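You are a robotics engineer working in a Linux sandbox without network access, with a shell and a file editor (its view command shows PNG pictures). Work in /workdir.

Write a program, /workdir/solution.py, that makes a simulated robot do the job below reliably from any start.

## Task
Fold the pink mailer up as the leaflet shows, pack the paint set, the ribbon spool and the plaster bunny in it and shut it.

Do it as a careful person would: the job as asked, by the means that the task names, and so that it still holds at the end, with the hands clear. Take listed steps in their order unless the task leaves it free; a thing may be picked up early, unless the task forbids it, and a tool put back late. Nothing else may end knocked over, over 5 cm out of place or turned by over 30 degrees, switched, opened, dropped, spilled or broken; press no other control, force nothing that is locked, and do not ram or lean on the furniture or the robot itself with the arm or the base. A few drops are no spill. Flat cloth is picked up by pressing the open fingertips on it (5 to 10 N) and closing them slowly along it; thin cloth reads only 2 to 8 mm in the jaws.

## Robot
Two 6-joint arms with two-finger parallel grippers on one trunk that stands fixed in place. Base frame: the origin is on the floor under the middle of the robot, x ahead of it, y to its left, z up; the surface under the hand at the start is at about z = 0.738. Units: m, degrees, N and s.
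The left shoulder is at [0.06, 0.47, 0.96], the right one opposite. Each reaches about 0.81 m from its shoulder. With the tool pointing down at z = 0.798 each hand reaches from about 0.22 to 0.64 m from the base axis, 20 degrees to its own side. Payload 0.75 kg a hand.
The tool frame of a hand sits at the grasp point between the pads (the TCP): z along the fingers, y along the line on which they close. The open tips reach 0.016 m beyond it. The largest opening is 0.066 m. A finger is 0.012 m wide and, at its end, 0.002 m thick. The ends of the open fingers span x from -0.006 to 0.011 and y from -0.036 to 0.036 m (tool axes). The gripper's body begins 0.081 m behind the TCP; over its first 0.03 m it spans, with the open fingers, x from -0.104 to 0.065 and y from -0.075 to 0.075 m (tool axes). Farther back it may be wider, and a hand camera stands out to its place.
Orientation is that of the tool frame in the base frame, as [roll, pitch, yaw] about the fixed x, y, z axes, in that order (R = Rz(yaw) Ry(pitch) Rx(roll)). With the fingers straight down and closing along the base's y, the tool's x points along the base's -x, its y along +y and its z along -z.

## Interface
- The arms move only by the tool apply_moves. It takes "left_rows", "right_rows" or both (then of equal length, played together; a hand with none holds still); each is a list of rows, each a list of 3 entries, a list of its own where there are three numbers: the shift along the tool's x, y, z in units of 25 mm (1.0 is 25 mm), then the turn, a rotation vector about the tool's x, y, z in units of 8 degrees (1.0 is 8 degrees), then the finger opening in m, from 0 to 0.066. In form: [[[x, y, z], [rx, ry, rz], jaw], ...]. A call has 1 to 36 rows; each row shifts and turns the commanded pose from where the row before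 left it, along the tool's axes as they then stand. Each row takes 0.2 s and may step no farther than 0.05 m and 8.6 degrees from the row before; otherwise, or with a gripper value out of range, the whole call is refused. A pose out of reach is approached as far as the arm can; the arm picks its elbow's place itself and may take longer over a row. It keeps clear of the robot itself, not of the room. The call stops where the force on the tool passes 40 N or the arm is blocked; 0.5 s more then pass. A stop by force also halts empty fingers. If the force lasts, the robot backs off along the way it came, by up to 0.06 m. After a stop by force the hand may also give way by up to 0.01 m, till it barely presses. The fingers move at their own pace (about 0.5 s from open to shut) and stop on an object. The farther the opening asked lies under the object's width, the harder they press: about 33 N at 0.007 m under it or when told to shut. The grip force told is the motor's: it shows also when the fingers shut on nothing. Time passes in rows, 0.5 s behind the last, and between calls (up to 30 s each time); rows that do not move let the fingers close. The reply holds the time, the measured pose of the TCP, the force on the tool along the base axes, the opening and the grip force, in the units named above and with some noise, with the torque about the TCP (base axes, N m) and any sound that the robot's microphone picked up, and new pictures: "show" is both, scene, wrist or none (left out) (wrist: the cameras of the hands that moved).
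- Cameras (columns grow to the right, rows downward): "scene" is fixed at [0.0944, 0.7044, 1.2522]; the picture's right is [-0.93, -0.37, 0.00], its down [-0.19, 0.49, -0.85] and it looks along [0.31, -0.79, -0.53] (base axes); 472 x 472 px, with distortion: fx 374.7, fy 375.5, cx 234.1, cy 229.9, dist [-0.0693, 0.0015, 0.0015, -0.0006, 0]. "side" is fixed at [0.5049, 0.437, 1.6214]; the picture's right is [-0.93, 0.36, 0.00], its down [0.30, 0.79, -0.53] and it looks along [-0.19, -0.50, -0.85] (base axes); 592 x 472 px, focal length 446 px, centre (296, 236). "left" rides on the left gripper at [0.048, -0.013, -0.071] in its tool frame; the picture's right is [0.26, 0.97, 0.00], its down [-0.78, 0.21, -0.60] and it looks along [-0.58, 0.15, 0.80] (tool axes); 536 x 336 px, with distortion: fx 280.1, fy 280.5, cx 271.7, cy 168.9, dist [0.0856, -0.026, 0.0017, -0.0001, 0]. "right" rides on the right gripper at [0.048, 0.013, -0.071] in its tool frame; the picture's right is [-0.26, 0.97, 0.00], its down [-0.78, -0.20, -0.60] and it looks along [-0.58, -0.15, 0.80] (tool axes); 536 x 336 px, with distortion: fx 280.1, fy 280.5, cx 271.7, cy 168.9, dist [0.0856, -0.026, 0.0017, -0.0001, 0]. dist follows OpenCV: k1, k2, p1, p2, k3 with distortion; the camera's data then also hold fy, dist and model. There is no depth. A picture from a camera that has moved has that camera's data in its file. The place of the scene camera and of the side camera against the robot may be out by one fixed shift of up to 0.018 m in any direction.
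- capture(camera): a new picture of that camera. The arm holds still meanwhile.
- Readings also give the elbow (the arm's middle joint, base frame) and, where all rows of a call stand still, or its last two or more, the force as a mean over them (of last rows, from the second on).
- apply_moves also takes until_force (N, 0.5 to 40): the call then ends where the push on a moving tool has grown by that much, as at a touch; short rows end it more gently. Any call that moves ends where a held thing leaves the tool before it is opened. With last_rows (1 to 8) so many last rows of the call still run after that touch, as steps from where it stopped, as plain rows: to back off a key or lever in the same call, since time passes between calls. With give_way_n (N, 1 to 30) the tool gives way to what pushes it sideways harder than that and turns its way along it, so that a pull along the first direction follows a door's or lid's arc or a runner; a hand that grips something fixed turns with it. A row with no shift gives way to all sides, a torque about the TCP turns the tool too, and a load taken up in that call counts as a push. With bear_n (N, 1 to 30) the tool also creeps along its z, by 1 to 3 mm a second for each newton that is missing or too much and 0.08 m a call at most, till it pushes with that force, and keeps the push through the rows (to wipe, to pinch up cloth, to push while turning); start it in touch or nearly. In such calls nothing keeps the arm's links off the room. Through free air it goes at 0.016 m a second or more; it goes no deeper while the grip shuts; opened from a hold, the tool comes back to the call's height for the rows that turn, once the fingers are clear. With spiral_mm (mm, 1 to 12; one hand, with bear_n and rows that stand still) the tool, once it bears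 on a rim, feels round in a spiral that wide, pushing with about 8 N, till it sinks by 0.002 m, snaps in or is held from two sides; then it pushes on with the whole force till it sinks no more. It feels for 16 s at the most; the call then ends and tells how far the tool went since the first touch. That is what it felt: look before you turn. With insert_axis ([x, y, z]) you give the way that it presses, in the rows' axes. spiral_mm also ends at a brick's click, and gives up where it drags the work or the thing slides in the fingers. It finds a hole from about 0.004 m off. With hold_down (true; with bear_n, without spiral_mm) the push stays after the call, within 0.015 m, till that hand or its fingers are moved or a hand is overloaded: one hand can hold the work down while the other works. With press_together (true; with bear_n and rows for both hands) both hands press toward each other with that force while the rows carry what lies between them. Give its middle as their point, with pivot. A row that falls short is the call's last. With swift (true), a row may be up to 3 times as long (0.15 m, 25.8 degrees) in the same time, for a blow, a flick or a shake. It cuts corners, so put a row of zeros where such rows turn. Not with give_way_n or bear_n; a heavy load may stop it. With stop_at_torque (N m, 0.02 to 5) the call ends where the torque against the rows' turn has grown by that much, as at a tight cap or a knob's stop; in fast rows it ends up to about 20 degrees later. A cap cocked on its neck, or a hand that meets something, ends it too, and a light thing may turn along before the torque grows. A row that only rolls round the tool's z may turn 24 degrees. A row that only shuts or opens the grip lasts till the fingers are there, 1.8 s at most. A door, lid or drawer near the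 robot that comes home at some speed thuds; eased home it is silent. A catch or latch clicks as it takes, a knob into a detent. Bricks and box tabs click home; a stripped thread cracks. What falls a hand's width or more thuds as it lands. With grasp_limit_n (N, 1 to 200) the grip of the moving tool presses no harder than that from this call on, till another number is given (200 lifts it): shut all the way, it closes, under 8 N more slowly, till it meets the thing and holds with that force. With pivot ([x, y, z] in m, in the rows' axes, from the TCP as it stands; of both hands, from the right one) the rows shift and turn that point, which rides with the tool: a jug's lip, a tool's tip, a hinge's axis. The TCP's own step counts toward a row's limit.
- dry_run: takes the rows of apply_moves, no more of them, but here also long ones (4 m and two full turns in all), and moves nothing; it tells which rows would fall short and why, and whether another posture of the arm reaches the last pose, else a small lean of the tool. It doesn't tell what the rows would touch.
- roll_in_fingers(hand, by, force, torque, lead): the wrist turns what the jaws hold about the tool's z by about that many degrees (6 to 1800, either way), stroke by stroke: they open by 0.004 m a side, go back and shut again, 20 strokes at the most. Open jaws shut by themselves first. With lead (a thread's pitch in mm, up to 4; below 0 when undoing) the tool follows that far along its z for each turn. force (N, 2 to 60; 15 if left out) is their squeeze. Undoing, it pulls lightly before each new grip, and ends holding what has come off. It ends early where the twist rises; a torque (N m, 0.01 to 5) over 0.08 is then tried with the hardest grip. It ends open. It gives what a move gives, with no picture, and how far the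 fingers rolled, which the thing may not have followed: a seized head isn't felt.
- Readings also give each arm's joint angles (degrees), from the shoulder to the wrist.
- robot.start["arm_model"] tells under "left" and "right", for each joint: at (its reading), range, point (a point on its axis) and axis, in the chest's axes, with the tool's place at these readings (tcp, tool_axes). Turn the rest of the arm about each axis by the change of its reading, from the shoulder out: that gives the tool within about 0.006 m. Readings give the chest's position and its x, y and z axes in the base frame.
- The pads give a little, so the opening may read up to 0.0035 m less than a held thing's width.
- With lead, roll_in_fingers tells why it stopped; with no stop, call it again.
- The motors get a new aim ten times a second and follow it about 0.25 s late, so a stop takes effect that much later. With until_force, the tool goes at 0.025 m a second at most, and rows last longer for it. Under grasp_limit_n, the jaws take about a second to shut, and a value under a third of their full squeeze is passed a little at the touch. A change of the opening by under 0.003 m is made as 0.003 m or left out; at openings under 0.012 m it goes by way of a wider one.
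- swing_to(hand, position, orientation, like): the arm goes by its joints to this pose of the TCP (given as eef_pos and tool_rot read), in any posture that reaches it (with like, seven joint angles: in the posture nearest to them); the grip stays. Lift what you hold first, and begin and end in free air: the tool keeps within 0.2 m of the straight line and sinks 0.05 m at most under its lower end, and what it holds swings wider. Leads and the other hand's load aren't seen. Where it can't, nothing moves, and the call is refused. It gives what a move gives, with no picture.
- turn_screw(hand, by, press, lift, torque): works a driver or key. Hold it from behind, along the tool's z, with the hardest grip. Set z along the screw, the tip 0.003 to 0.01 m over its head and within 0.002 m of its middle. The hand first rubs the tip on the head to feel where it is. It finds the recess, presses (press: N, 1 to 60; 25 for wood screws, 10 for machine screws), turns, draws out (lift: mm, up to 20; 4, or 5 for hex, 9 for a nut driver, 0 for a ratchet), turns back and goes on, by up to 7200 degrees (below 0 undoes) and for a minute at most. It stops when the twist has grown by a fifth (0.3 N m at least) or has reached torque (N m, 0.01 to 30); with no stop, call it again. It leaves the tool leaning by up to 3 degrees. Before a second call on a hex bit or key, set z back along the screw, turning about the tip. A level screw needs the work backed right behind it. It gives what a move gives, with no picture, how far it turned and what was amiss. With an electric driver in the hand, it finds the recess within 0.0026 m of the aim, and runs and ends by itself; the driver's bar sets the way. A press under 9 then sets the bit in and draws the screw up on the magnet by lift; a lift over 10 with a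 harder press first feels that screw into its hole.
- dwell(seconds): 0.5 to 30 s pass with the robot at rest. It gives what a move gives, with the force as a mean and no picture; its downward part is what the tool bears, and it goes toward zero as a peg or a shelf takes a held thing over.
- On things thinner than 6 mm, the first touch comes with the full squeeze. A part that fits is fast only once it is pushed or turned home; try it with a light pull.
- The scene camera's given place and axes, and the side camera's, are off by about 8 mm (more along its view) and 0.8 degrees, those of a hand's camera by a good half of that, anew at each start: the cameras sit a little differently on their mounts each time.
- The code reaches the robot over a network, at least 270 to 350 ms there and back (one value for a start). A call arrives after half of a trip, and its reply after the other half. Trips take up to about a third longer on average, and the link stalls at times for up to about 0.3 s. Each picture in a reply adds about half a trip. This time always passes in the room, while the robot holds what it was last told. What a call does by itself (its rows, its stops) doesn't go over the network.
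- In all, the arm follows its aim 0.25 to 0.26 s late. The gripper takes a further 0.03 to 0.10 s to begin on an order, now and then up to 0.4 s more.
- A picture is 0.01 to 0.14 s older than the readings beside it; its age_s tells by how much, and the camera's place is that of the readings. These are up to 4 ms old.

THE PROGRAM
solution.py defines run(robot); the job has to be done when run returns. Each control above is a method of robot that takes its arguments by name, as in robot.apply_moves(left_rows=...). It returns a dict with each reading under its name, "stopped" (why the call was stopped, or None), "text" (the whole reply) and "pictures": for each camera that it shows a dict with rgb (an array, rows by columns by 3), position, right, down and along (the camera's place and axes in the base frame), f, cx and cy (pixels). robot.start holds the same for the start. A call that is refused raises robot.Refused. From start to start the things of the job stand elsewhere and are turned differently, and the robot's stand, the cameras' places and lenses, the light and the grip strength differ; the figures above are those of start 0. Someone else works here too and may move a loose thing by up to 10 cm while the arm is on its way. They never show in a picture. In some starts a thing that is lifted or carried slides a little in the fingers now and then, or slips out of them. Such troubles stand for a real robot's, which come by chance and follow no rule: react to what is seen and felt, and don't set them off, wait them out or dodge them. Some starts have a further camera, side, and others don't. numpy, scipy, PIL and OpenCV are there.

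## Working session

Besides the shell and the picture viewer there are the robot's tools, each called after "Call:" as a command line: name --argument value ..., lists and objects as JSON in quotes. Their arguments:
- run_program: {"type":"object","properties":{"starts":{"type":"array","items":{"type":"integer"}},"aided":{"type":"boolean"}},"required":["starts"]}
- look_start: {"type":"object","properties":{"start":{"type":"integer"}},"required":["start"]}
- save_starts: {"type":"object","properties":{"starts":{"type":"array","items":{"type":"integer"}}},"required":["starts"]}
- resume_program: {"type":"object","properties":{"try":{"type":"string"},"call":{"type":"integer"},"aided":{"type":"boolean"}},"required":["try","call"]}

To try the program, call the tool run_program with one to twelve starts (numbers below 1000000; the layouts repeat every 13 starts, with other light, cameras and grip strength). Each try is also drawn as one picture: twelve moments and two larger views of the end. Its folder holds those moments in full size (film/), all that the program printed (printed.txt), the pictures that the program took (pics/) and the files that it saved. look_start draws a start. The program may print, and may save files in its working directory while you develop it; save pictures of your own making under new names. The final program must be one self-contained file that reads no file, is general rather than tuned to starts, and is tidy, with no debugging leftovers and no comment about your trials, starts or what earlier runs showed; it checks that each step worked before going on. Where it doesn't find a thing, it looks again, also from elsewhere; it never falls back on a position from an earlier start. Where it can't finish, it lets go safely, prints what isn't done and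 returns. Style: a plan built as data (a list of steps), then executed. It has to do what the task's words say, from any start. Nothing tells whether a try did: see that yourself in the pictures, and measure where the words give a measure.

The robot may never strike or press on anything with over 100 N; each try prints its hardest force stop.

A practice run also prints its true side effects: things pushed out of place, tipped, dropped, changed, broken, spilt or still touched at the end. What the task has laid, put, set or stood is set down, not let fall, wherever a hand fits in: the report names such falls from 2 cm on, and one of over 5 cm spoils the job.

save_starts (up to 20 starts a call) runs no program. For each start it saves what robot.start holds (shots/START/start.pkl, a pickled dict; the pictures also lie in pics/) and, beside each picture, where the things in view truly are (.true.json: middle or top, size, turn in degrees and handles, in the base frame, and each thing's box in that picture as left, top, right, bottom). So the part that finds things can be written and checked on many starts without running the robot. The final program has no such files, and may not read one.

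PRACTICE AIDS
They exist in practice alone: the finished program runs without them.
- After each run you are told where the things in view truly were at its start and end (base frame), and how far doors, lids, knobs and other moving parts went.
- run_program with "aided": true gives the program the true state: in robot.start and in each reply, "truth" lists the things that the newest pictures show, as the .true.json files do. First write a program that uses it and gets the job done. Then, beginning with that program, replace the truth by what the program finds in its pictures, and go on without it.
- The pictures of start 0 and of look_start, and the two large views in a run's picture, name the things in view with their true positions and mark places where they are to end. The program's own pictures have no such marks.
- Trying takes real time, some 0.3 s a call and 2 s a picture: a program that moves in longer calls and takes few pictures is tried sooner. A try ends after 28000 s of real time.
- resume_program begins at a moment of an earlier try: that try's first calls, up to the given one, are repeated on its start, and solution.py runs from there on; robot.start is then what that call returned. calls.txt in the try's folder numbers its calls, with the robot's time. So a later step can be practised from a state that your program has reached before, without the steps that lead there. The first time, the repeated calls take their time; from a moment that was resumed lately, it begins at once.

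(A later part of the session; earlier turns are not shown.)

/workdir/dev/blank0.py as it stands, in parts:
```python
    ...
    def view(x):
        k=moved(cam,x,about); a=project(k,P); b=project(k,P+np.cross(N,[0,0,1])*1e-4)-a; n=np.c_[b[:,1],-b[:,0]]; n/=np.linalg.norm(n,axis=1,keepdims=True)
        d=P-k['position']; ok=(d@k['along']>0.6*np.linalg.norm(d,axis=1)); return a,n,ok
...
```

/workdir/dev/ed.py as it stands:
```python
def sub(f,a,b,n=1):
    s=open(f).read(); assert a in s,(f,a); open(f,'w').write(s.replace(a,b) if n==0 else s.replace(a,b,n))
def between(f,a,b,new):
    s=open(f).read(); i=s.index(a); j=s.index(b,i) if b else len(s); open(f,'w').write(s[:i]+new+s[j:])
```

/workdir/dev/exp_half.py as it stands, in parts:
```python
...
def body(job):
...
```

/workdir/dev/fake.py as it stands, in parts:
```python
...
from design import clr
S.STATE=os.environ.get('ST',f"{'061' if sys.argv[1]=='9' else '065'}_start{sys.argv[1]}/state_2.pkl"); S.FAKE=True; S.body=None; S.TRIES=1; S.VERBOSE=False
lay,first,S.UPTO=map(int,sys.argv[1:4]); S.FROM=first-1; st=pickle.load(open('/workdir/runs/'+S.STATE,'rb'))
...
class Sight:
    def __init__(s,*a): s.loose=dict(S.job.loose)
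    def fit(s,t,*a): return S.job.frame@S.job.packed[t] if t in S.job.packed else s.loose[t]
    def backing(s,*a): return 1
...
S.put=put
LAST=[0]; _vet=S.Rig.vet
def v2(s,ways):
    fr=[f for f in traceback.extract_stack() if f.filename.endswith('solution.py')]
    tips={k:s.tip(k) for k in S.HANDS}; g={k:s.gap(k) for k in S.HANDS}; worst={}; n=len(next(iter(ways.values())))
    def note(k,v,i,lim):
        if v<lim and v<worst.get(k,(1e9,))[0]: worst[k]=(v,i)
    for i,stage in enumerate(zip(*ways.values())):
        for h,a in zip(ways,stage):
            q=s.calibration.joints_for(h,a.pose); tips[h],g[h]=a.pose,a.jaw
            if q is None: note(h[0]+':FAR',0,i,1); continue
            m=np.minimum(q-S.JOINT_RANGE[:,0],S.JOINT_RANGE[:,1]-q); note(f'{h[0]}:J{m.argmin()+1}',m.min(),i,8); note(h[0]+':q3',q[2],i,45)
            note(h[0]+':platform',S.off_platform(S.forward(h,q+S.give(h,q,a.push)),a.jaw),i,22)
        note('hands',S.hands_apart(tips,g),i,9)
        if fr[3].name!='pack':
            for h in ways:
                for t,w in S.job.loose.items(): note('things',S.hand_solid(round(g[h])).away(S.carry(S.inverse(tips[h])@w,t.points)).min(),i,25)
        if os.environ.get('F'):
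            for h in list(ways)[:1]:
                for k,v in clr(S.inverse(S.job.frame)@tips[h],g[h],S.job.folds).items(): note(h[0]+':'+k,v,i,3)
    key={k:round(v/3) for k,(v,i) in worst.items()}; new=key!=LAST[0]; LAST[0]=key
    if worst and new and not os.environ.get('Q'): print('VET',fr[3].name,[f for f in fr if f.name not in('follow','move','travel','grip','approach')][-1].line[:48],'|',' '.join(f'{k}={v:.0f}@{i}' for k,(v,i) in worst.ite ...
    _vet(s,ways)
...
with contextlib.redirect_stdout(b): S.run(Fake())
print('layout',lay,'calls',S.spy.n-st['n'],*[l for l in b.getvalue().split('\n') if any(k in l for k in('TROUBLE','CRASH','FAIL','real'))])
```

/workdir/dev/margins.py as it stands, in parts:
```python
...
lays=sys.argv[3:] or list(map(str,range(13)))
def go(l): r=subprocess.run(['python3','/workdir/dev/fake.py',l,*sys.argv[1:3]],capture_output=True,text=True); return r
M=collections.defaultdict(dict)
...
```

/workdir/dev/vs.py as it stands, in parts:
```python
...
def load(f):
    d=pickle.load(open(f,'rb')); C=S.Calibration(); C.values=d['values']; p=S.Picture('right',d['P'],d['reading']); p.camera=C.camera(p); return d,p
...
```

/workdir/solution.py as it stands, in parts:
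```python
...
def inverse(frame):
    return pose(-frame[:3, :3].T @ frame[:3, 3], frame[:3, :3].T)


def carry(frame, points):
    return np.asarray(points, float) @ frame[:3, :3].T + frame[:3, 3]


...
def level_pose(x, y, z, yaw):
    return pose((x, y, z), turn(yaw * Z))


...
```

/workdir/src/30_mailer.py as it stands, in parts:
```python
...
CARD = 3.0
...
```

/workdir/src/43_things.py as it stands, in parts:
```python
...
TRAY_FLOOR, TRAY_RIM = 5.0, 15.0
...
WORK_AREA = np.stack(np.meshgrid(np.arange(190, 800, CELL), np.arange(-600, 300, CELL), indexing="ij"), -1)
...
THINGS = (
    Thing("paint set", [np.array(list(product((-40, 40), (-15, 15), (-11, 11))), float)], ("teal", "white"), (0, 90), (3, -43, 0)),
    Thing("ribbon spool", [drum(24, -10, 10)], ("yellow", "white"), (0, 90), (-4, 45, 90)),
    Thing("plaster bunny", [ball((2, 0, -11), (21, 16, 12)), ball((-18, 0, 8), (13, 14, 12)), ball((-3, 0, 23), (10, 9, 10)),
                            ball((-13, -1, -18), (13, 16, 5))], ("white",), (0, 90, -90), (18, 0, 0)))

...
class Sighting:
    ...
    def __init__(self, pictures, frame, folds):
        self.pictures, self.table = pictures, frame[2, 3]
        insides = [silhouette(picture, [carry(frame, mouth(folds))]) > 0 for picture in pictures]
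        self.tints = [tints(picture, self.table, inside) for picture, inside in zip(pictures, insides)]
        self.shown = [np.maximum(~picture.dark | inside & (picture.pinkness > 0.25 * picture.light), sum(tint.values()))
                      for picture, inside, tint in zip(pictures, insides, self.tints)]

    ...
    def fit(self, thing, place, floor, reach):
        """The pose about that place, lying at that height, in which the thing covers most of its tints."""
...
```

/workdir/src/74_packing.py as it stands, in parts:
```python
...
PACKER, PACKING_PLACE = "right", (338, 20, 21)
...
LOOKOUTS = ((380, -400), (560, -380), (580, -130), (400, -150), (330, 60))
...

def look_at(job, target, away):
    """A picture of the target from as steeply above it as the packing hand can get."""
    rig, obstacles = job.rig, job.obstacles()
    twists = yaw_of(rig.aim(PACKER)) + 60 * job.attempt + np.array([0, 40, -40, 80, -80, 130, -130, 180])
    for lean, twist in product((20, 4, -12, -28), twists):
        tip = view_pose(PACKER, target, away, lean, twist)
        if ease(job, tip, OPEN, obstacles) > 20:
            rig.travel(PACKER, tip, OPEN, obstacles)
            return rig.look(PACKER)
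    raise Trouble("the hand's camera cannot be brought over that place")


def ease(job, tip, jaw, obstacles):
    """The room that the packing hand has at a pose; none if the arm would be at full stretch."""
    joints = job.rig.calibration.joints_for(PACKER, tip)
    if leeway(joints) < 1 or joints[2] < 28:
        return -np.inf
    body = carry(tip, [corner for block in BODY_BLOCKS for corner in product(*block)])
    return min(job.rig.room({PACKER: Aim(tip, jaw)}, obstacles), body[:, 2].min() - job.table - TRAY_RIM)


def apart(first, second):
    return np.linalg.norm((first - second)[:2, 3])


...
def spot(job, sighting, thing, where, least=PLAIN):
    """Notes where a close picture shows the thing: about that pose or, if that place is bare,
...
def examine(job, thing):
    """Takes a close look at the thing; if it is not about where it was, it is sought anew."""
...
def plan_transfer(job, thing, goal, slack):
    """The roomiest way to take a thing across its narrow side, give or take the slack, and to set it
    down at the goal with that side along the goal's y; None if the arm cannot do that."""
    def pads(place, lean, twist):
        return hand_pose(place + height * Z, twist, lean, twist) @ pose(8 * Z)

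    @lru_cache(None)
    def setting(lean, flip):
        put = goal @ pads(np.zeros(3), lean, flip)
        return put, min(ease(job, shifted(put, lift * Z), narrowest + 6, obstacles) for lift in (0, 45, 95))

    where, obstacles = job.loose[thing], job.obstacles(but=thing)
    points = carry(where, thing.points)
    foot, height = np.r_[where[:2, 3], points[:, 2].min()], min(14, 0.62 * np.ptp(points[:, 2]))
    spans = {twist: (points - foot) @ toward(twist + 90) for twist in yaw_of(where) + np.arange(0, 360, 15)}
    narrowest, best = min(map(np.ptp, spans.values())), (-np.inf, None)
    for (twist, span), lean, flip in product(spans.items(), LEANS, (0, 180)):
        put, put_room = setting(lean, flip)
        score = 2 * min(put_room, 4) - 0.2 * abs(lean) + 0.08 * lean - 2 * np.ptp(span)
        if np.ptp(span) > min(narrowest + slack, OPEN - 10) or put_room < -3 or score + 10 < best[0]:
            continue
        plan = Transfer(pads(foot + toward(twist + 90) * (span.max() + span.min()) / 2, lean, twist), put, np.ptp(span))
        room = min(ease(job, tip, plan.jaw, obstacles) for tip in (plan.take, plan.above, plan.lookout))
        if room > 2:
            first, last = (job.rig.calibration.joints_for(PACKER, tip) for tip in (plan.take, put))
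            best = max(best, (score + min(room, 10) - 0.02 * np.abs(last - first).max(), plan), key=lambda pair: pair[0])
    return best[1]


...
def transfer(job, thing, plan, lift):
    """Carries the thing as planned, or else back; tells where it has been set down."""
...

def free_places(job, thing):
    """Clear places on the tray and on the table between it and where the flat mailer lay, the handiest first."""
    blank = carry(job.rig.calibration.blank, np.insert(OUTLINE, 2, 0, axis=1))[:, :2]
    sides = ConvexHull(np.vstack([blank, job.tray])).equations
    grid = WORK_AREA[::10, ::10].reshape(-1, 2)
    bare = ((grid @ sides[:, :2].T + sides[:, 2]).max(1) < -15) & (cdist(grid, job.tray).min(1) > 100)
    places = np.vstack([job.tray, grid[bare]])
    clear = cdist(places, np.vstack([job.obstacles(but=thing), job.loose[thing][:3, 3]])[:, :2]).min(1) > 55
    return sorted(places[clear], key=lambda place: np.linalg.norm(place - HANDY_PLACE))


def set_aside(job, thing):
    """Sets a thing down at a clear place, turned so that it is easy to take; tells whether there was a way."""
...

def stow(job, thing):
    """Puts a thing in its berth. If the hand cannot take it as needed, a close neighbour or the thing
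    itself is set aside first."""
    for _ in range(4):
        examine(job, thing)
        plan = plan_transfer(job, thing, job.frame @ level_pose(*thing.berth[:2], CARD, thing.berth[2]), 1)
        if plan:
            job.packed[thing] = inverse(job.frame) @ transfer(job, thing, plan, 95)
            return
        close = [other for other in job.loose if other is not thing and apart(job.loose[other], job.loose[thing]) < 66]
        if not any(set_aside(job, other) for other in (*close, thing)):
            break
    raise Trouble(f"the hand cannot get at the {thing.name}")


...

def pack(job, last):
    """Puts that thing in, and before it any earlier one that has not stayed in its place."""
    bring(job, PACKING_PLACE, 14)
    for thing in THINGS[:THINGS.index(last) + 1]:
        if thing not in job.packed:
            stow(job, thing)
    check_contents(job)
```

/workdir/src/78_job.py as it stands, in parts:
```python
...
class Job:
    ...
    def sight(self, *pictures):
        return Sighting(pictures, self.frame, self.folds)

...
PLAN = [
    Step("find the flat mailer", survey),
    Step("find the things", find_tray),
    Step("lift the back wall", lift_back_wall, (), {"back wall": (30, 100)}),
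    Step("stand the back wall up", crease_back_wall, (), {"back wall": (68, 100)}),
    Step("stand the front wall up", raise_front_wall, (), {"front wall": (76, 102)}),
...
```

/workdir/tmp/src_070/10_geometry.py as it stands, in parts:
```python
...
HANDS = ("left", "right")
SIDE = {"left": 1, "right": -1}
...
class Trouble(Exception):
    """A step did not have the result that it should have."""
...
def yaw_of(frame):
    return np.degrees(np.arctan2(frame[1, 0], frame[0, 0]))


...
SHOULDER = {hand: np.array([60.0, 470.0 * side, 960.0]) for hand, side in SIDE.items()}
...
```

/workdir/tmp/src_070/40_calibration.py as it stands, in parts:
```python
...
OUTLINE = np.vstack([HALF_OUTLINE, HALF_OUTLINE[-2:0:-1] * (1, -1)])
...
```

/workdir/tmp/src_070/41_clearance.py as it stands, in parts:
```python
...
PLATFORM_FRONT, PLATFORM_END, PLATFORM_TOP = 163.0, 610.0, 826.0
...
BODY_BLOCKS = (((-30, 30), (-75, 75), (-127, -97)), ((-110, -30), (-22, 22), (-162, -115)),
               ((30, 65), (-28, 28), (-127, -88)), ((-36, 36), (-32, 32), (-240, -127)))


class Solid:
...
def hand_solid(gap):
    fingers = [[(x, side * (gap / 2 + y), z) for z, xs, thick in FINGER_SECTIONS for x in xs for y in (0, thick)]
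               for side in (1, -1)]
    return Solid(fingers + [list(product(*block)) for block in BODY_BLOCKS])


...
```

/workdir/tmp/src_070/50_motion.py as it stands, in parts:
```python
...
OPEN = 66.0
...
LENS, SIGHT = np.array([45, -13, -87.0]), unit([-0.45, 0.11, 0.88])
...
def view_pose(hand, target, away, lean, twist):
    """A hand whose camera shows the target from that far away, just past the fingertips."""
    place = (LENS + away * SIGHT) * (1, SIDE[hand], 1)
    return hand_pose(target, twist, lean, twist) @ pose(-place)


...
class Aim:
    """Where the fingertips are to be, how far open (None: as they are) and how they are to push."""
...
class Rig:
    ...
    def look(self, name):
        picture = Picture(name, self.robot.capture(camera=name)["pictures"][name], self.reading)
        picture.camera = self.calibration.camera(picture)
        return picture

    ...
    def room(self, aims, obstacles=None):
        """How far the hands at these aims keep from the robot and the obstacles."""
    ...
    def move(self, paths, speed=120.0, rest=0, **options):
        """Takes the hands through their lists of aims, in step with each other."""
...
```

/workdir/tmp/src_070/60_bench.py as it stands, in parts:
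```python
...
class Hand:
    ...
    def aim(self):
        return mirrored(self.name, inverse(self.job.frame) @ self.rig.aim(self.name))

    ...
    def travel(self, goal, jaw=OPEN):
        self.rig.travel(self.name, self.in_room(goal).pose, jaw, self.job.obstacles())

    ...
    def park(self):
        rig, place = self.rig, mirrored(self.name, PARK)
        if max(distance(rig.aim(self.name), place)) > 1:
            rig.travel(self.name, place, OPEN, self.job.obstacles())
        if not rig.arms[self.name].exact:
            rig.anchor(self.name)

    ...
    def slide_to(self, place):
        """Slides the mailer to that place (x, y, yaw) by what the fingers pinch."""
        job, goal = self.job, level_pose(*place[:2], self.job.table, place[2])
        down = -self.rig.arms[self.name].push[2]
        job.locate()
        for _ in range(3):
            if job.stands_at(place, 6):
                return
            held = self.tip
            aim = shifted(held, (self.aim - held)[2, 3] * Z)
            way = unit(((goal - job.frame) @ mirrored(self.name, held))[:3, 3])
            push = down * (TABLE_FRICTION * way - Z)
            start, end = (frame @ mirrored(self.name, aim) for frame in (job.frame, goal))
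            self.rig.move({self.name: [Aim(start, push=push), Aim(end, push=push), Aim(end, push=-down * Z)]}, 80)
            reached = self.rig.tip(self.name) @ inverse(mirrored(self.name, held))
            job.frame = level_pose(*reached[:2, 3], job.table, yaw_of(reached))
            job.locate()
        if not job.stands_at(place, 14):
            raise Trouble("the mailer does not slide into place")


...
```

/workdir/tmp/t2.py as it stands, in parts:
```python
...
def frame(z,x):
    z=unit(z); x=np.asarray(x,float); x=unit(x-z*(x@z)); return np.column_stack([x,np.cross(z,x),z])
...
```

```bash
cd /workdir && cat > tmp/g2.py <<'E'
import sys,glob,pickle,numpy as np; sys.path[:0]=['/workdir','/workdir/dev']
import solution as S
for d in sys.argv[1:]:
    L=pickle.load(open(f'runs/{d}/log.pkl','rb')); print(d); last=None
    n0=max(e['n'] for e in L if 'check_contents' in e['where'])
    for e in L:
        if e['n']<n0: continue
        T={t['name']:t for t in e['rep'].get('truth',[])}
        if 'pink mailer' not in T or 'ribbon spool' not in T: continue
        m=T['pink mailer']; box=S.level_pose(*(1000*np.array(m['centre'])),m['yaw']+90)
        now=(m['centre'],m['yaw'],m['tilt'],[S.carry(S.inverse(box),1000*np.array(T[k]['centre'])).round().tolist() for k in('ribbon spool',)])
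        if now!=last: print(' ',e['n'],e['rep'].get('t'),e['where'][-4:-2],*now)
        last=now
E
python3 tmp/g2.py 070_start28 070_start30 070_start27 070_start39 069_start21 070_start24
```

```text
070_start28
  802 None ['check_contents', 'check_contents'] [0.334, 0.021, 0.738] -69.0 0 [[-5.0, 47.0, 11.0]]
  813 1732.8 ['follow', 'follow'] [0.333, 0.02, 0.738] -69.0 0 [[-5.0, 48.0, 11.0]]
  818 1738.2 ['hold_front_wall', 'slide_to'] [0.364, 0.056, 0.738] -78.0 0 [[-11.0, 55.0, 11.0]]
  823 1742.4 ['follow', 'follow'] [0.365, 0.057, 0.738] -78.0 0 [[-11.0, 55.0, 11.0]]
  824 1744.0 ['follow', 'follow'] [0.366, 0.058, 0.738] -78.0 0 [[-12.0, 55.0, 11.0]]
  836 1768.3 ['follow', 'follow'] [0.366, 0.058, 0.738] -78.0 0 [[-12.0, 56.0, 11.0]]
  837 1776.0 ['follow', 'follow'] [0.37, 0.058, 0.738] -77.0 0 [[-13.0, 55.0, 11.0]]
  838 1777.3 ['follow', 'follow'] [0.369, 0.061, 0.738] -76.0 0 [[-12.0, 55.0, 11.0]]
  839 1778.3 ['follow', 'follow'] [0.369, 0.062, 0.738] -76.0 0 [[-13.0, 56.0, 12.0]]
  840 1780.2 ['follow', 'follow'] [0.369, 0.063, 0.738] -76.0 0 [[-14.0, 55.0, 11.0]]
  851 1799.8 ['follow', 'follow'] [0.368, 0.063, 0.738] -75.0 0 [[-12.0, 55.0, 11.0]]
  852 1801.4 ['follow', 'follow'] [0.369, 0.063, 0.738] -76.0 0 [[-13.0, 55.0, 11.0]]
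  853 1802.9 ['follow', 'follow'] [0.371, 0.064, 0.738] -76.0 0 [[-13.0, 55.0, 11.0]]
  854 1804.3 ['follow', 'follow'] [0.371, 0.065, 0.738] -76.0 0 [[-13.0, 55.0, 11.0]]
  855 1805.8 ['follow', 'follow'] [0.373, 0.064, 0.738] -77.0 0 [[-14.0, 56.0, 11.0]]
  856 1807.7 ['follow', 'follow'] [0.376, 0.066, 0.738] -77.0 0 [[-15.0, 56.0, 11.0]]
  857 1809.2 ['follow', 'follow'] [0.377, 0.066, 0.738] -77.0 0 [[-15.0, 56.0, 11.0]]
  858 1811.6 ['follow', 'follow'] [0.375, 0.067, 0.738] -77.0 0 [[-16.0, 57.0, 11.0]]
  859 1814.0 ['follow', 'follow'] [0.374, 0.067, 0.738] -77.0 0 [[-15.0, 57.0, 11.0]]
  860 1816.7 ['follow', 'follow'] [0.374, 0.068, 0.738] -77.0 0 [[-16.0, 56.0, 11.0]]
  861 1818.0 ['follow', 'follow'] [0.373, 0.069, 0.738] -77.0 0 [[-15.0, 56.0, 11.0]]
  862 1819.6 ['follow', 'follow'] [0.373, 0.069, 0.738] -77.0 0 [[-15.0, 57.0, 11.0]]
070_start30
  783 None ['check_contents', 'check_contents'] [0.335, 0.023, 0.733] -68.0 0 [[-6.0, 50.0, 11.0]]
  794 1697.8 ['follow', 'follow'] [0.336, 0.024, 0.733] -68.0 0 [[-6.0, 50.0, 12.0]]
  795 1698.9 ['follow', 'follow'] [0.336, 0.024, 0.733] -68.0 0 [[-7.0, 50.0, 12.0]]
  796 None ['slide_to', 'locate'] [0.336, 0.024, 0.733] -68.0 0 [[-7.0, 50.0, 11.0]]
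  799 1703.2 ['hold_front_wall', 'slide_to'] [0.366, 0.057, 0.733] -77.0 0 [[-10.0, 56.0, 11.0]]
  800 None ['slide_to', 'locate'] [0.366, 0.057, 0.733] -77.0 0 [[-9.0, 55.0, 11.0]]
  803 1706.3 ['follow', 'follow'] [0.367, 0.057, 0.733] -77.0 0 [[-10.0, 56.0, 11.0]]
  804 1707.4 ['follow', 'follow'] [0.367, 0.057, 0.733] -78.0 0 [[-11.0, 55.0, 12.0]]
  805 1709.0 ['follow', 'follow'] [0.367, 0.057, 0.733] -78.0 0 [[-11.0, 55.0, 11.0]]
  806 1710.4 ['follow', 'follow'] [0.367, 0.056, 0.733] -78.0 0 [[-10.0, 56.0, 11.0]]
  817 1732.2 ['follow', 'follow'] [0.367, 0.057, 0.733] -77.0 0 [[-10.0, 56.0, 11.0]]
  818 1739.8 ['follow', 'follow'] [0.369, 0.057, 0.733] -77.0 0 [[-11.0, 56.0, 11.0]]
  819 1741.1 ['follow', 'follow'] [0.37, 0.058, 0.733] -76.0 0 [[-10.0, 56.0, 11.0]]
  835 1768.5 ['follow', 'follow'] [0.371, 0.058, 0.733] -77.0 0 [[-10.0, 57.0, 11.0]]
  836 1770.0 ['follow', 'follow'] [0.371, 0.059, 0.733] -77.0 0 [[-11.0, 56.0, 11.0]]
  837 1771.7 ['follow', 'follow'] [0.372, 0.06, 0.733] -77.0 0 [[-10.0, 57.0, 11.0]]
  838 1773.6 ['follow', 'follow'] [0.375, 0.06, 0.733] -77.0 0 [[-11.0, 58.0, 11.0]]
  839 1775.0 ['follow', 'follow'] [0.376, 0.06, 0.733] -78.0 0 [[-12.0, 58.0, 11.0]]
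  840 1777.4 ['follow', 'follow'] [0.371, 0.061, 0.733] -76.0 0 [[-12.0, 58.0, 11.0]]
  841 1779.8 ['follow', 'follow'] [0.369, 0.061, 0.733] -76.0 0 [[-11.0, 57.0, 11.0]]
070_start27
  823 None ['check_contents', 'check_contents'] [0.336, 0.023, 0.742] -69.0 0 [[-3.0, 45.0, 11.0]]
  836 1640.2 ['follow', 'follow'] [0.337, 0.024, 0.742] -69.0 0 [[-3.0, 45.0, 11.0]]
  837 1641.2 ['follow', 'follow'] [0.337, 0.024, 0.742] -69.0 0 [[-3.0, 46.0, 11.0]]
  842 1645.7 ['hold_front_wall', 'slide_to'] [0.363, 0.058, 0.742] -77.0 0 [[-6.0, 51.0, 11.0]]
  846 None ['slide_to', 'locate'] [0.363, 0.058, 0.742] -77.0 0 [[-6.0, 52.0, 11.0]]
  847 1649.6 ['follow', 'follow'] [0.364, 0.058, 0.742] -77.0 0 [[-7.0, 52.0, 11.0]]
  848 1650.6 ['follow', 'follow'] [0.363, 0.058, 0.742] -77.0 0 [[-6.0, 52.0, 12.0]]
  849 1652.6 ['follow', 'follow'] [0.363, 0.058, 0.742] -77.0 0 [[-6.0, 52.0, 11.0]]
  864 1685.4 ['follow', 'follow'] [0.365, 0.058, 0.742] -77.0 0 [[-7.0, 52.0, 11.0]]
  865 1686.7 ['follow', 'follow'] [0.365, 0.058, 0.743] -77.0 1 [[-8.0, 51.0, 11.0]]
  866 1687.7 ['follow', 'follow'] [0.363, 0.059, 0.743] -77.0 1 [[-8.0, 51.0, 11.0]]
  867 1689.3 ['follow', 'follow'] [0.362, 0.059, 0.742] -77.0 0 [[-7.0, 51.0, 11.0]]
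  881 1712.0 ['follow', 'follow'] [0.362, 0.059, 0.742] -77.0 0 [[-8.0, 51.0, 11.0]]
  882 1713.7 ['follow', 'follow'] [0.362, 0.059, 0.742] -77.0 0 [[-7.0, 51.0, 11.0]]
  883 1715.1 ['follow', 'follow'] [0.364, 0.059, 0.742] -78.0 0 [[-8.0, 52.0, 11.0]]
  884 1716.5 ['follow', 'follow'] [0.365, 0.06, 0.742] -78.0 0 [[-8.0, 52.0, 11.0]]
  885 1717.9 ['follow', 'follow'] [0.368, 0.061, 0.742] -78.0 0 [[-8.0, 53.0, 11.0]]
  886 1719.3 ['follow', 'follow'] [0.37, 0.062, 0.742] -78.0 0 [[-9.0, 53.0, 11.0]]
  887 1720.7 ['follow', 'follow'] [0.372, 0.062, 0.742] -78.0 0 [[-10.0, 53.0, 11.0]]
  888 1723.0 ['follow', 'follow'] [0.364, 0.062, 0.742] -76.0 0 [[-9.0, 54.0, 11.0]]
  889 1725.5 ['follow', 'follow'] [0.363, 0.062, 0.742] -76.0 0 [[-9.0, 54.0, 11.0]]
  891 1729.3 ['follow', 'follow'] [0.362, 0.063, 0.742] -76.0 0 [[-9.0, 54.0, 11.0]]
070_start39
  814 None ['check_contents', 'check_contents'] [0.332, 0.025, 0.737] -69.0 0 [[-4.0, 49.0, 11.0]]
  827 1647.1 ['follow', 'follow'] [0.334, 0.027, 0.737] -69.0 0 [[-4.0, 48.0, 11.0]]
  828 1648.1 ['follow', 'follow'] [0.334, 0.027, 0.737] -69.0 0 [[-5.0, 48.0, 11.0]]
  833 1652.9 ['hold_front_wall', 'slide_to'] [0.361, 0.061, 0.737] -78.0 0 [[-9.0, 54.0, 11.0]]
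  854 1684.4 ['follow', 'follow'] [0.361, 0.061, 0.737] -77.0 0 [[-8.0, 54.0, 11.0]]
  855 1692.1 ['follow', 'follow'] [0.362, 0.061, 0.737] -77.0 0 [[-8.0, 53.0, 11.0]]
  856 1693.3 ['follow', 'follow'] [0.363, 0.059, 0.737] -77.0 0 [[-9.0, 54.0, 12.0]]
  857 1694.4 ['follow', 'follow'] [0.362, 0.06, 0.737] -77.0 0 [[-9.0, 53.0, 11.0]]
  870 1715.3 ['follow', 'follow'] [0.362, 0.059, 0.737] -77.0 0 [[-9.0, 54.0, 11.0]]
  871 1716.3 ['follow', 'follow'] [0.361, 0.059, 0.737] -77.0 0 [[-8.0, 54.0, 11.0]]
  872 1718.5 ['follow', 'follow'] [0.363, 0.06, 0.737] -77.0 0 [[-9.0, 54.0, 11.0]]
  873 1719.9 ['follow', 'follow'] [0.364, 0.06, 0.737] -78.0 0 [[-9.0, 54.0, 11.0]]
  874 1721.9 ['follow', 'follow'] [0.363, 0.06, 0.737] -77.0 0 [[-9.0, 54.0, 11.0]]
  875 1723.4 ['follow', 'follow'] [0.365, 0.061, 0.737] -78.0 0 [[-11.0, 54.0, 11.0]]
  876 1725.5 ['follow', 'follow'] [0.366, 0.061, 0.737] -78.0 0 [[-11.0, 55.0, 11.0]]
  877 1727.1 ['follow', 'follow'] [0.367, 0.061, 0.737] -78.0 0 [[-11.0, 55.0, 11.0]]
  878 1729.4 ['follow', 'follow'] [0.362, 0.06, 0.737] -76.0 0 [[-10.0, 56.0, 11.0]]
  879 1731.8 ['follow', 'follow'] [0.362, 0.06, 0.737] -76.0 0 [[-11.0, 56.0, 11.0]]
069_start21
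  793 None ['check_contents', 'check_contents'] [0.329, 0.014, 0.743] -67.0 0 [[-3.0, 49.0, 12.0]]
  804 1805.2 ['follow', 'follow'] [0.327, 0.013, 0.743] -67.0 0 [[-2.0, 49.0, 12.0]]
  805 1806.2 ['follow', 'follow'] [0.327, 0.013, 0.743] -67.0 0 [[-2.0, 50.0, 12.0]]
  806 None ['slide_to', 'locate'] [0.327, 0.014, 0.743] -67.0 0 [[-2.0, 49.0, 12.0]]
  809 1810.8 ['hold_front_wall', 'slide_to'] [0.362, 0.051, 0.743] -78.0 0 [[-6.0, 54.0, 12.0]]
  814 1815.3 ['follow', 'follow'] [0.363, 0.051, 0.744] -79.0 1 [[-6.0, 54.0, 12.0]]
  815 1817.0 ['follow', 'follow'] [0.363, 0.05, 0.743] -79.0 0 [[-6.0, 55.0, 12.0]]
  827 1841.8 ['follow', 'follow'] [0.363, 0.049, 0.743] -79.0 0 [[-6.0, 55.0, 12.0]]
  828 1849.5 ['follow', 'follow'] [0.365, 0.05, 0.743] -78.0 0 [[-7.0, 55.0, 12.0]]
  829 1850.8 ['follow', 'follow'] [0.366, 0.051, 0.744] -78.0 1 [[-8.0, 54.0, 11.0]]
  830 1852.2 ['follow', 'follow'] [0.364, 0.051, 0.744] -78.0 1 [[-8.0, 55.0, 11.0]]
  831 1853.8 ['follow', 'follow'] [0.364, 0.052, 0.743] -78.0 0 [[-8.0, 54.0, 12.0]]
  844 1877.9 ['follow', 'follow'] [0.367, 0.052, 0.743] -79.0 0 [[-9.0, 54.0, 12.0]]
  845 1879.4 ['follow', 'follow'] [0.367, 0.052, 0.743] -79.0 0 [[-9.0, 55.0, 12.0]]
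  846 1881.4 ['follow', 'follow'] [0.369, 0.053, 0.743] -79.0 0 [[-9.0, 55.0, 12.0]]
  847 1882.9 ['follow', 'follow'] [0.37, 0.053, 0.743] -79.0 0 [[-10.0, 55.0, 12.0]]
  848 1884.4 ['follow', 'follow'] [0.371, 0.054, 0.743] -79.0 0 [[-10.0, 56.0, 12.0]]
  849 1885.9 ['follow', 'follow'] [0.373, 0.054, 0.743] -79.0 0 [[-10.0, 56.0, 12.0]]
  850 1888.3 ['follow', 'follow'] [0.369, 0.053, 0.743] -78.0 0 [[-10.0, 56.0, 12.0]]
  851 1890.9 ['follow', 'follow'] [0.367, 0.054, 0.743] -77.0 0 [[-10.0, 57.0, 12.0]]
070_start24
  835 None ['check_contents', 'check_contents'] [0.342, 0.033, 0.734] -69.0 0 [[-4.0, 49.0, 12.0]]
  848 1722.6 ['follow', 'follow'] [0.342, 0.033, 0.735] -69.0 0 [[-5.0, 49.0, 11.0]]
  849 1723.7 ['follow', 'follow'] [0.342, 0.033, 0.735] -69.0 0 [[-3.0, 50.0, 11.0]]
  850 None ['slide_to', 'locate'] [0.342, 0.033, 0.735] -69.0 1 [[-4.0, 50.0, 11.0]]
  854 1728.6 ['hold_front_wall', 'slide_to'] [0.373, 0.065, 0.734] -78.0 0 [[-4.0, 49.0, 12.0]]
  860 1733.7 ['follow', 'follow'] [0.375, 0.066, 0.734] -79.0 0 [[-5.0, 50.0, 12.0]]
  861 1735.6 ['follow', 'follow'] [0.376, 0.068, 0.734] -79.0 0 [[-5.0, 50.0, 12.0]]
  875 1761.7 ['follow', 'follow'] [0.376, 0.068, 0.734] -79.0 0 [[-4.0, 49.0, 12.0]]
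  876 1769.4 ['follow', 'follow'] [0.378, 0.068, 0.734] -78.0 0 [[-5.0, 50.0, 12.0]]
  877 1770.7 ['follow', 'follow'] [0.378, 0.07, 0.735] -78.0 0 [[-5.0, 49.0, 11.0]]
  878 1771.7 ['follow', 'follow'] [0.377, 0.072, 0.734] -78.0 0 [[-6.0, 49.0, 12.0]]
  879 1773.4 ['follow', 'follow'] [0.376, 0.072, 0.734] -78.0 0 [[-5.0, 49.0, 12.0]]
  892 1794.5 ['follow', 'follow'] [0.376, 0.072, 0.734] -78.0 0 [[-6.0, 49.0, 12.0]]
  893 1796.2 ['follow', 'follow'] [0.376, 0.072, 0.734] -78.0 0 [[-5.0, 49.0, 12.0]]
  894 1797.9 ['follow', 'follow'] [0.378, 0.073, 0.734] -79.0 0 [[-6.0, 49.0, 12.0]]
  895 1799.4 ['follow', 'follow'] [0.379, 0.073, 0.734] -79.0 0 [[-6.0, 49.0, 12.0]]
  896 1800.9 ['follow', 'follow'] [0.381, 0.074, 0.734] -80.0 0 [[-6.0, 50.0, 12.0]]
  897 1802.6 ['follow', 'follow'] [0.384, 0.074, 0.734] -80.0 0 [[-7.0, 50.0, 12.0]]
  898 1804.7 ['follow', 'follow'] [0.384, 0.074, 0.734] -80.0 0 [[-8.0, 50.0, 12.0]]
  899 1807.2 ['follow', 'follow'] [0.383, 0.074, 0.734] -80.0 0 [[-8.0, 51.0, 12.0]]
  902 1813.7 ['follow', 'follow'] [0.383, 0.075, 0.734] -80.0 0 [[-8.0, 50.0, 12.0]]
```

```bash
cd /workdir && python3 - <<'E'
import sys; sys.path.insert(0,'dev')
from ed import *
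f='src/74_packing.py'
s=open(f).read()
a=s.index('def look_at('); b=s.index('def ease(')
s=s[:a]+'''def beyond(job, places, *corners):
    """How far places lie outside the ground that the flat mailer, the tray and these corners span."""
    blank = carry(job.rig.calibration.blank, np.insert(OUTLINE, 2, 0, axis=1))[:, :2]
    sides = ConvexHull([*blank, *job.tray, *corners]).equations
    return (places @ sides[:, :2].T + sides[:, 2]).max(1)


def overreach(job, tip):
    """How far the hand reaches out of the part of the room that is known to have no wall in it."""
    ends = [(PLATFORM_FRONT, side * PLATFORM_END) for side in SIDE.values()]
    return max(0, beyond(job, carry(tip, BODY_CORNERS)[:, :2], *ends).max() - 85)


def look_at(job, target, away):
    """A picture of the target from as steeply above it as the packing hand can safely get."""
    rig, obstacles = job.rig, job.obstacles()
    twists = yaw_of(rig.aim(PACKER)) + 60 * job.attempt + np.array([0, 40, -40, 80, -80, 130, -130, 180])
    tips = [view_pose(PACKER, target, away, *stance) for stance in product((20, 4, 36, -12, 50, -28), twists)]
    for tip in sorted(tips, key=lambda tip: overreach(job, tip) // 10):
        if ease(job, tip, OPEN, obstacles) > 20:
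            rig.travel(PACKER, tip, OPEN, obstacles)
            return rig.look(PACKER)
    raise Trouble("the hand's camera cannot be brought over that place")


'''+s[b:]
a=s.index('def free_places('); b=s.index('    places = np.vstack([job.tray, grid[bare]])')
s=s[:a]+'''def free_places(job, thing):
    """Clear places on the tray and on the table between it and where the flat mailer lay, the handiest first."""
    grid = WORK_AREA[::10, ::10].reshape(-1, 2)
    bare = (beyond(job, grid) < -15) & (cdist(grid, job.tray).min(1) > 100)
'''+s[b:]
a=s.index('def stow('); b=s.index('def pack(')
s=s[:a]+'''def count_in(job, thing):
    """Counts a thing as packed if it lies in the mailer, clear of where the lid's flap and wings go."""
    where = inverse(job.frame) @ job.loose[thing]
    u, v, _ = carry(where, thing.points).T
    if -53 < u.min() and u.max() < 63 and np.abs(v).max() < 83:
        job.packed[thing] = where
        del job.loose[thing]
    return thing in job.packed


def stow(job, thing):
    """Puts a thing in its berth. If the hand cannot take it as needed, a close neighbour or the thing
    itself is set aside first."""
    for _ in range(4):
        examine(job, thing)
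        if count_in(job, thing):
            return
        plan = plan_transfer(job, thing, job.frame @ level_pose(*thing.berth[:2], CARD, thing.berth[2]), 1)
        if plan:
            job.packed[thing] = inverse(job.frame) @ transfer(job, thing, plan, 95)
            return
        close = [other for other in job.loose if other is not thing and apart(job.loose[other], job.loose[thing]) < 66]
        if not any(set_aside(job, other) for other in (*close, thing)):
            break
    raise Trouble(f"the hand cannot get at the {thing.name}")


def check_contents(job):
    """Looks into the mailer; what is not seen to lie well there no longer counts as packed."""
    sighting = job.sight(look_at(job, job.frame[:3, 3], 290))
    for thing in list(job.packed):
        if not (spot(job, sighting, thing, job.frame @ job.packed.pop(thing)) and count_in(job, thing)):
            raise Trouble(f"the {thing.name} does not lie well in the mailer")


'''+s[b:]
open(f,'w').write(s)
sub(f,'''    body = carry(tip, [corner for block in BODY_BLOCKS for corner in product(*block)])
    return min(job.rig.room({PACKER: Aim(tip, jaw)}, obstacles), body[:, 2].min() - job.table - TRAY_RIM)''','''    above_tray = carry(tip, BODY_CORNERS)[:, 2].min() - job.table - TRAY_RIM
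    return min(job.rig.room({PACKER: Aim(tip, jaw)}, obstacles), above_tray)''')
sub(f,"best = max(best, (score + min(room, 10) - 0.02 * np.abs(last - first).max(), plan), key=lambda pair: pair[0])","""score += min(room, 10) - 0.02 * np.abs(last - first).max() - 0.2 * overreach(job, plan.lookout)
            best = max(best, (score, plan), key=lambda pair: pair[0])""")
sub('src/41_clearance.py',"(-240, -127)))\n","(-240, -127)))\nBODY_CORNERS = np.array([corner for block in BODY_BLOCKS for corner in product(*block)], float)\n")
sub('src/43_things.py',"(3, -43, 0)","(3, -44, 0)"); sub('src/43_things.py',"(-4, 45, 90)","(-6, 42, 90)"); sub('src/43_things.py',"(18, 0, 0)))","(19, -2, 0)))")
sub('src/60_bench.py',"            self.rig.move({self.name: [Aim(start, push=push), Aim(end, push=push), Aim(end, push=-down * Z)]}, 80)",
"""            aims = [Aim(start, push=push), Aim(end, push=push), Aim(end, push=-down * Z)]
            self.rig.move({self.name: aims}, speed=25 if job.packed else 80)""")
sub('dev/fake.py',"def __init__(s,*a): s.loose=dict(S.job.loose)\n    def fit(s,t,*a): return S.job.frame@S.job.packed[t] if t in S.job.packed else s.loose[t]","def __init__(s,*a): s.loose={**S.job.loose,**{t:S.job.frame@w for t,w in S.job.packed.items()}}\n    def fit(s,t,*a): return s.loose[t]")
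sub('dev/fake.py',"            note(h[0]+':platform'","            WALL[0]=min(WALL[0],(((678 if lay%13==6 else 655)-(S.carry(a.pose,S.hand_solid(66).points)[:,:2]@((.588,-.809) if lay%13==6 else (0,-1))).max()).round(),fr[-4].name))\n            note(h[0]+':platform'")
sub('dev/fake.py',"LAST=[0];","WALL=[(999,'')]; LAST=[0];")
sub('dev/fake.py',"'calls',S.spy.n-st['n'],","'calls',S.spy.n-st['n'],'wall',*WALL[0],")
E
./mk; for l in 0 1 2 3 4 5 6 7 8 9 10 11 12; do echo $l; done | xargs -P2 -I{} sh -c 'Q=1 python3 dev/fake.py {} 17 19 2>&1 | sed -E "s/PLAN [a-z]+ ([a-z]+) lean ([0-9]+).*/\1 \2/" | tr "\n" " " | cut -c1-200; echo' | grep .
```

```text
Traceback (most recent call last):   File "/workdir/dev/fake.py", line 70, in <module>     with contextlib.redirect_stdout(b): S.run(Fake())                                         ~~~~~^^^^^^^^   Fil
Traceback (most recent call last):   File "/workdir/dev/fake.py", line 70, in <module>     with contextlib.redirect_stdout(b): S.run(Fake())                                         ~~~~~^^^^^^^^   Fil
Traceback (most recent call last):   File "/workdir/dev/fake.py", line 70, in <module>     with contextlib.redirect_stdout(b): S.run(Fake())                                         ~~~~~^^^^^^^^   Fil
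Traceback (most recent call last):   File "/workdir/dev/fake.py", line 70, in <module>     with contextlib.redirect_stdout(b): S.run(Fake())                                         ~~~~~^^^^^^^^   Fil
Traceback (most recent call last):   File "/workdir/dev/fake.py", line 70, in <module>     with contextlib.redirect_stdout(b): S.run(Fake())                                         ~~~~~^^^^^^^^   Fil
Traceback (most recent call last):   File "/workdir/dev/fake.py", line 70, in <module>     with contextlib.redirect_stdout(b): S.run(Fake())                                         ~~~~~^^^^^^^^   Fil
Traceback (most recent call last):   File "/workdir/dev/fake.py", line 70, in <module>     with contextlib.redirect_stdout(b): S.run(Fake())                                         ~~~~~^^^^^^^^   Fil
Traceback (most recent call last):   File "/workdir/dev/fake.py", line 70, in <module>     with contextlib.redirect_stdout(b): S.run(Fake())                                         ~~~~~^^^^^^^^   Fil
Traceback (most recent call last):   File "/workdir/dev/fake.py", line 70, in <module>     with contextlib.redirect_stdout(b): S.run(Fake())                                         ~~~~~^^^^^^^^   Fil
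Traceback (most recent call last):   File "/workdir/dev/fake.py", line 70, in <module>     with contextlib.redirect_stdout(b): S.run(Fake())                                         ~~~~~^^^^^^^^   Fil
Traceback (most recent call last):   File "/workdir/dev/fake.py", line 70, in <module>     with contextlib.redirect_stdout(b): S.run(Fake())                                         ~~~~~^^^^^^^^   Fil
Traceback (most recent call last):   File "/workdir/dev/fake.py", line 70, in <module>     with contextlib.redirect_stdout(b): S.run(Fake())                                         ~~~~~^^^^^^^^   Fil
Traceback (most recent call last):   File "/workdir/dev/fake.py", line 70, in <module>     with contextlib.redirect_stdout(b): S.run(Fake())                                         ~~~~~^^^^^^^^   Fil
```

```bash
cd /workdir && sed -i 's/S.FAKE=True;/S.FAKE=True; S.NOSIDE=False;/' dev/fake.py; cat > fakeall <<'E'
#!/bin/bash
# fakeall first last: dry-runs all 13 layouts
seq 0 12 | xargs -P2 -I{} sh -c "Q=1 python3 dev/fake.py {} $1 $2 2>&1 | sed -E 's/PLAN [a-z]+ ([a-z]+) lean ([0-9]+).*/\1 \2/' | tail -8 | tr '\n' ' ' | cut -c1-220; echo" | grep .
E
chmod +x fakeall; ./fakeall 17 19
```

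```text
set 0 spool 0 bunny 0 layout 1 calls 109 wall 158.0 transfer real 5s 
set 0 spool 0 bunny 0 layout 0 calls 109 wall 202.0 transfer real 7s 
set 0 spool 0 bunny 0 layout 2 calls 109 wall 116.0 stow real 5s 
set 0 spool 0 bunny 0 layout 4 calls 109 wall 154.0 transfer real 5s 
set 0 spool 0 layout 3 calls 79 wall 177.0 stow    TROUBLE 133 <module>>run>do>perform>pack>stow the hand cannot get at the plaster bunny  19@133 pack the plaster bunny FAIL q100 (338,20,21)  |  real 11s 
set 0 spool 0 bunny 0 layout 5 calls 109 wall 183.0 stow real 7s 
set 24 spool 16 bunny 34 bunny 0 layout 6 calls 135 wall 76.0 set_aside real 12s 
set 0 spool 0 bunny 0 layout 7 calls 109 wall 221.0 transfer real 6s 
set 0 spool 0 bunny 0 layout 8 calls 108 wall 200.0 transfer real 5s 
set 0 spool 0 bunny 0 layout 9 calls 109 wall 103.0 transfer real 6s 
set 0 spool 0 layout 11 calls 77 wall 159.0 stow    TROUBLE 131 do>perform>pack>stow>examine>look_at the hand's camera cannot be brought over that place  19@131 pack the plaster bunny FAIL q100 (338,20,21)  |  real 4s 
set 0 spool 0 bunny 0 layout 10 calls 109 wall 225.0 transfer real 5s 
set 0 spool 0 bunny 0 layout 12 calls 109 wall 251.0 stow real 5s 
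```

```bash
cd /workdir && python3 - <<'E'
import sys,pickle; sys.path.insert(0,'dev')
from ed import *
for k in (3,11): print({n:w[:3,3].round() for n,w in pickle.load(open(f'runs/065_start{k}/state_2.pkl','rb'))['job']['loose'].items()})
sub('dev/fake.py','''f"{'061' if sys.argv[1]=='9' else '065'}_start{sys.argv[1]}/state_2.pkl")''','''max(f for f in __import__('glob').glob('/workdir/runs/*/state_2.pkl') if int(f.split('start')[1].split('/')[0])%13==int(sys.argv[1]))[14:])''')
E
./fakeall 17 19
```

```text
{'paint set': array([ 438., -366.,  761.]), 'ribbon spool': array([ 508., -370.,  760.]), 'plaster bunny': array([113., -26., 773.])}
{'paint set': array([ 428., -348.,  750.]), 'ribbon spool': array([ 488., -386.,  749.]), 'plaster bunny': array([ 217., -666.,  762.])}
set 0 spool 0 bunny 0 layout 0 calls 109 wall 201.0 transfer real 5s 
set 0 spool 0 bunny 0 layout 1 calls 109 wall 151.0 transfer real 5s 
set 0 spool 0 bunny 0 layout 2 calls 109 wall 117.0 stow real 5s 
set 0 spool 0 bunny 0 layout 3 calls 110 wall 180.0 stow real 5s 
set 0 spool 0 bunny 0 layout 4 calls 109 wall 149.0 transfer real 5s 
set 0 spool 0 bunny 0 layout 5 calls 109 wall 181.0 stow real 7s 
set 0 spool 0 bunny 0 layout 7 calls 109 wall 220.0 transfer real 6s 
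set 24 spool 16 bunny 34 bunny 0 layout 6 calls 134 wall 72.0 set_aside real 10s 
set 0 spool 0 bunny 0 layout 8 calls 109 wall 179.0 transfer real 6s 
set 0 spool 0 bunny 0 layout 9 calls 108 wall 99.0 transfer real 5s 
set 0 spool 0 bunny 0 layout 10 calls 109 wall 228.0 transfer real 5s 
set 0 spool 0 bunny 0 layout 11 calls 109 wall 159.0 stow real 5s 
set 0 spool 0 bunny 0 layout 12 calls 109 wall 251.0 stow real 4s 
```

```bash
cd /workdir && cat > tmp/x.py <<'E'
def body(job):
    import __main__ as M
    for known in (1,0):
        if not known: job.tray=[]
        for job.attempt in range(7):
            M.WALL[0]=(999,''); out=[]
            job.right.park()
            for p in (*job.tray,*LOOKOUTS):
                try: look_at(job,(*p,job.table),330); T=job.rig.aim('right'); c=carry(T,LENS*(1,-1,1)); out.append('%.0f/%.0f'%(np.degrees(np.arccos(-T[2,2])),overreach(job,T)))
                except Trouble as e: out.append('X')
            print(known,job.attempt,M.WALL[0][0],*out,file=sys.stderr)
E
Q=1 X="$(cat tmp/x.py)" python3 dev/fake.py 6 3 3; Q=1 X="$(cat tmp/x.py)" python3 dev/fake.py 9 17 17;  Q=1 ST=070_start32/state_2.pkl python3 dev/fake.py 6 17 19; ./outs 070 220 | grep -A22 start32 | grep -E '^1[789]'
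```

```text
layout 6 calls 138 wall 150.0 run real 15s
layout 9 calls 127 wall 196.0 run real 14s
layout 6 calls 133 wall 87.0 examine real 8s
17@768 pack the paint set ok q90 (341,23,22)  et:3/72 et:3/74 tt:-/70 | @337,24,22 PS(5,-41,14;-1,t0)
18@808 pack the ribbon spool ok q95 (340,22,22)  es:1/65 ts:-/70 | @337,23,22 L-60 PS(5,-42,14;0,t0) RS(-5,47,14;79,t0)1 0 22.0 36/0 36/0 36/0 20/0 36/3 4/0 20/0 20/0
1 1 -17.0 36/0 36/0 36/0 20/0 36/3 4/0 20/0 20/0
1 2 23.0 36/0 36/0 36/0 20/4 36/0 4/0 20/0 20/0
1 3 49.0 36/0 36/0 36/0 20/0 36/0 4/0 20/0 20/0
1 4 22.0 36/0 36/0 36/0 20/0 36/3 4/0 20/0 20/0
1 5 23.0 36/0 36/0 12/0 20/4 36/0 4/0 20/0 20/0
1 6 22.0 36/0 36/0 36/0 20/0 36/3 4/0 20/0 20/0
0 0 150.0 36/10 28/11 12/0 20/5 20/0
0 1 137.0 36/0 28/2 12/0 20/0 20/0
0 2 112.0 36/0 28/1 12/0 20/0 20/0
0 3 148.0 36/0 28/11 12/0 20/0 20/0
0 4 148.0 36/0 28/2 12/0 20/0 20/0
0 5 151.0 36/0 28/1 12/0 20/0 20/0
0 6 150.0 36/10 28/11 12/0 20/5 20/0
1 0 121.0 20/0 20/0 20/0 20/0 20/0 4/0 20/0 20/0
1 1 126.0 20/0 20/0 20/0 20/0 20/0 4/0 20/0 20/0
1 2 130.0 20/0 20/0 20/0 20/0 20/4 4/0 20/0 20/0
1 3 110.0 20/0 20/0 20/0 20/0 20/0 4/0 20/0 20/0
1 4 129.0 20/0 20/0 20/0 20/0 20/0 4/0 20/0 20/0
1 5 84.0 20/0 20/0 20/0 20/0 20/0 4/0 20/0 20/0
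1 6 121.0 20/0 20/0 20/0 20/0 20/0 4/0 20/0 20/0
0 0 196.0 20/2 50/0 4/0 20/0 20/0
0 1 182.0 20/1 50/0 4/0 20/0 20/0
0 2 174.0 20/7 50/0 4/0 20/0 20/0
0 3 201.0 20/7 50/0 4/0 20/0 20/0
0 4 204.0 20/0 50/0 4/0 20/0 20/0
0 5 198.0 20/4 50/0 4/0 20/0 20/0
0 6 196.0 20/2 50/0 4/0 20/0 20/0
PLAN paint set lean 24.0 [ 28.  67.  38.  15.  55. 148.] [  63.   42.   90.  -28.   34. -113.] [360. -19.]
PLAN ribbon spool lean 16.0 [ 34.  68.  35.  10.  64. 148.] [ 59.  55.  62.  17.  54. 122.] [317.  59.]
PLAN plaster bunny lean 46.0 [ 30.  65.  51. -41.  28.  59.] [32. 55. 72.  1.  7.  2.] [ 633. -115.]
PLAN plaster bunny lean 34.0 [  37.   62.   52.  -28.   42. -124.] [ 67.  47.  83. -46.  34. -95.] [361.  27.]
```

```bash
cd /workdir && python3 - <<'E'
import sys; sys.path.insert(0,'dev')
from ed import *
f='src/74_packing.py'
sub(f,'''    ends = [(PLATFORM_FRONT, side * PLATFORM_END) for side in SIDE.values()]
    return max(0, beyond(job, carry(tip, BODY_CORNERS)[:, :2], *ends).max() - 85)''','''    shoulders = [SHOULDER[hand][:2] for hand in HANDS]
    return max(0, beyond(job, carry(tip, BODY_CORNERS)[:, :2], *shoulders).max() - 85)''')
sub(f,'''    tips = [view_pose(PACKER, target, away, *stance) for stance in product((20, 4, 36, -12, 50, -28), twists)]
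    for tip in sorted(tips, key=lambda tip: overreach(job, tip) // 10):
''','''    views = [(abs(lean - 24), view_pose(PACKER, target, away, lean, twist))
             for lean, twist in product((20, 36, 4, 50, -12, -28), twists)]
    for _, tip in sorted(views, key=lambda view: view[0] + overreach(job, view[1]) / 3):
''')
E
./mk; Q=1 X="$(cat tmp/x.py)" python3 dev/fake.py 6 3 3 2>&1 | sed -n '1,9p'; Q=1 X="$(cat tmp/x.py)" python3 dev/fake.py 9 17 17 2>&1 | sed -n '1,2p;8,9p'; ./fakeall 17 19
```

```text
1 0 61.0 36/0 36/0 36/0 36/0 36/18 36/0 20/0 20/0
1 1 61.0 36/0 36/0 36/0 36/0 36/18 36/0 20/0 20/0
1 2 55.0 36/0 36/0 36/0 36/0 36/17 36/0 20/0 20/0
1 3 51.0 36/0 36/0 36/0 36/0 36/22 36/0 20/0 20/0
1 4 65.0 36/0 36/0 36/0 36/0 36/15 36/0 20/0 20/0
1 5 72.0 36/0 36/0 50/0 36/0 36/17 36/0 20/0 20/0
1 6 61.0 36/0 36/0 36/0 36/0 36/18 36/0 20/0 20/0
0 0 124.0 50/0 50/91 50/0 20/0 20/0
0 1 124.0 50/0 50/91 36/23 20/0 20/0
1 0 121.0 20/0 20/0 20/0 20/0 20/0 36/0 20/0 20/0
1 1 126.0 20/0 20/0 20/0 20/0 20/0 36/0 20/0 20/0
0 0 287.0 36/0 50/0 36/0 20/0 20/0
0 1 265.0 36/0 50/0 36/0 20/0 20/0
set 0 spool 0 bunny 0 layout 1 calls 109 wall 151.0 transfer real 5s 
set 0 spool 0 bunny 0 layout 0 calls 109 wall 201.0 transfer real 5s 
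set 0 spool 0 bunny 0 layout 2 calls 109 wall 129.0 transfer real 5s 
set 0 spool 0 bunny 0 layout 3 calls 110 wall 180.0 stow real 5s 
set 0 spool 0 bunny 0 layout 4 calls 109 wall 149.0 transfer real 5s 
set 0 spool 0 bunny 0 layout 5 calls 109 wall 194.0 transfer real 6s 
set 0 spool 0 bunny 0 layout 7 calls 109 wall 220.0 transfer real 6s 
set 24 spool 16 bunny 34 bunny 0 layout 6 calls 134 wall 72.0 set_aside real 10s 
set 0 spool 0 bunny 0 layout 8 calls 109 wall 179.0 transfer real 6s 
set 0 spool 0 bunny 0 layout 9 calls 108 wall 99.0 transfer real 5s 
set 0 spool 0 bunny 0 layout 10 calls 109 wall 228.0 transfer real 6s 
set 0 spool 0 bunny 0 layout 11 calls 109 wall 170.0 transfer real 5s 
set 0 spool 0 bunny 0 layout 12 calls 108 wall 264.0 stow real 4s 
```

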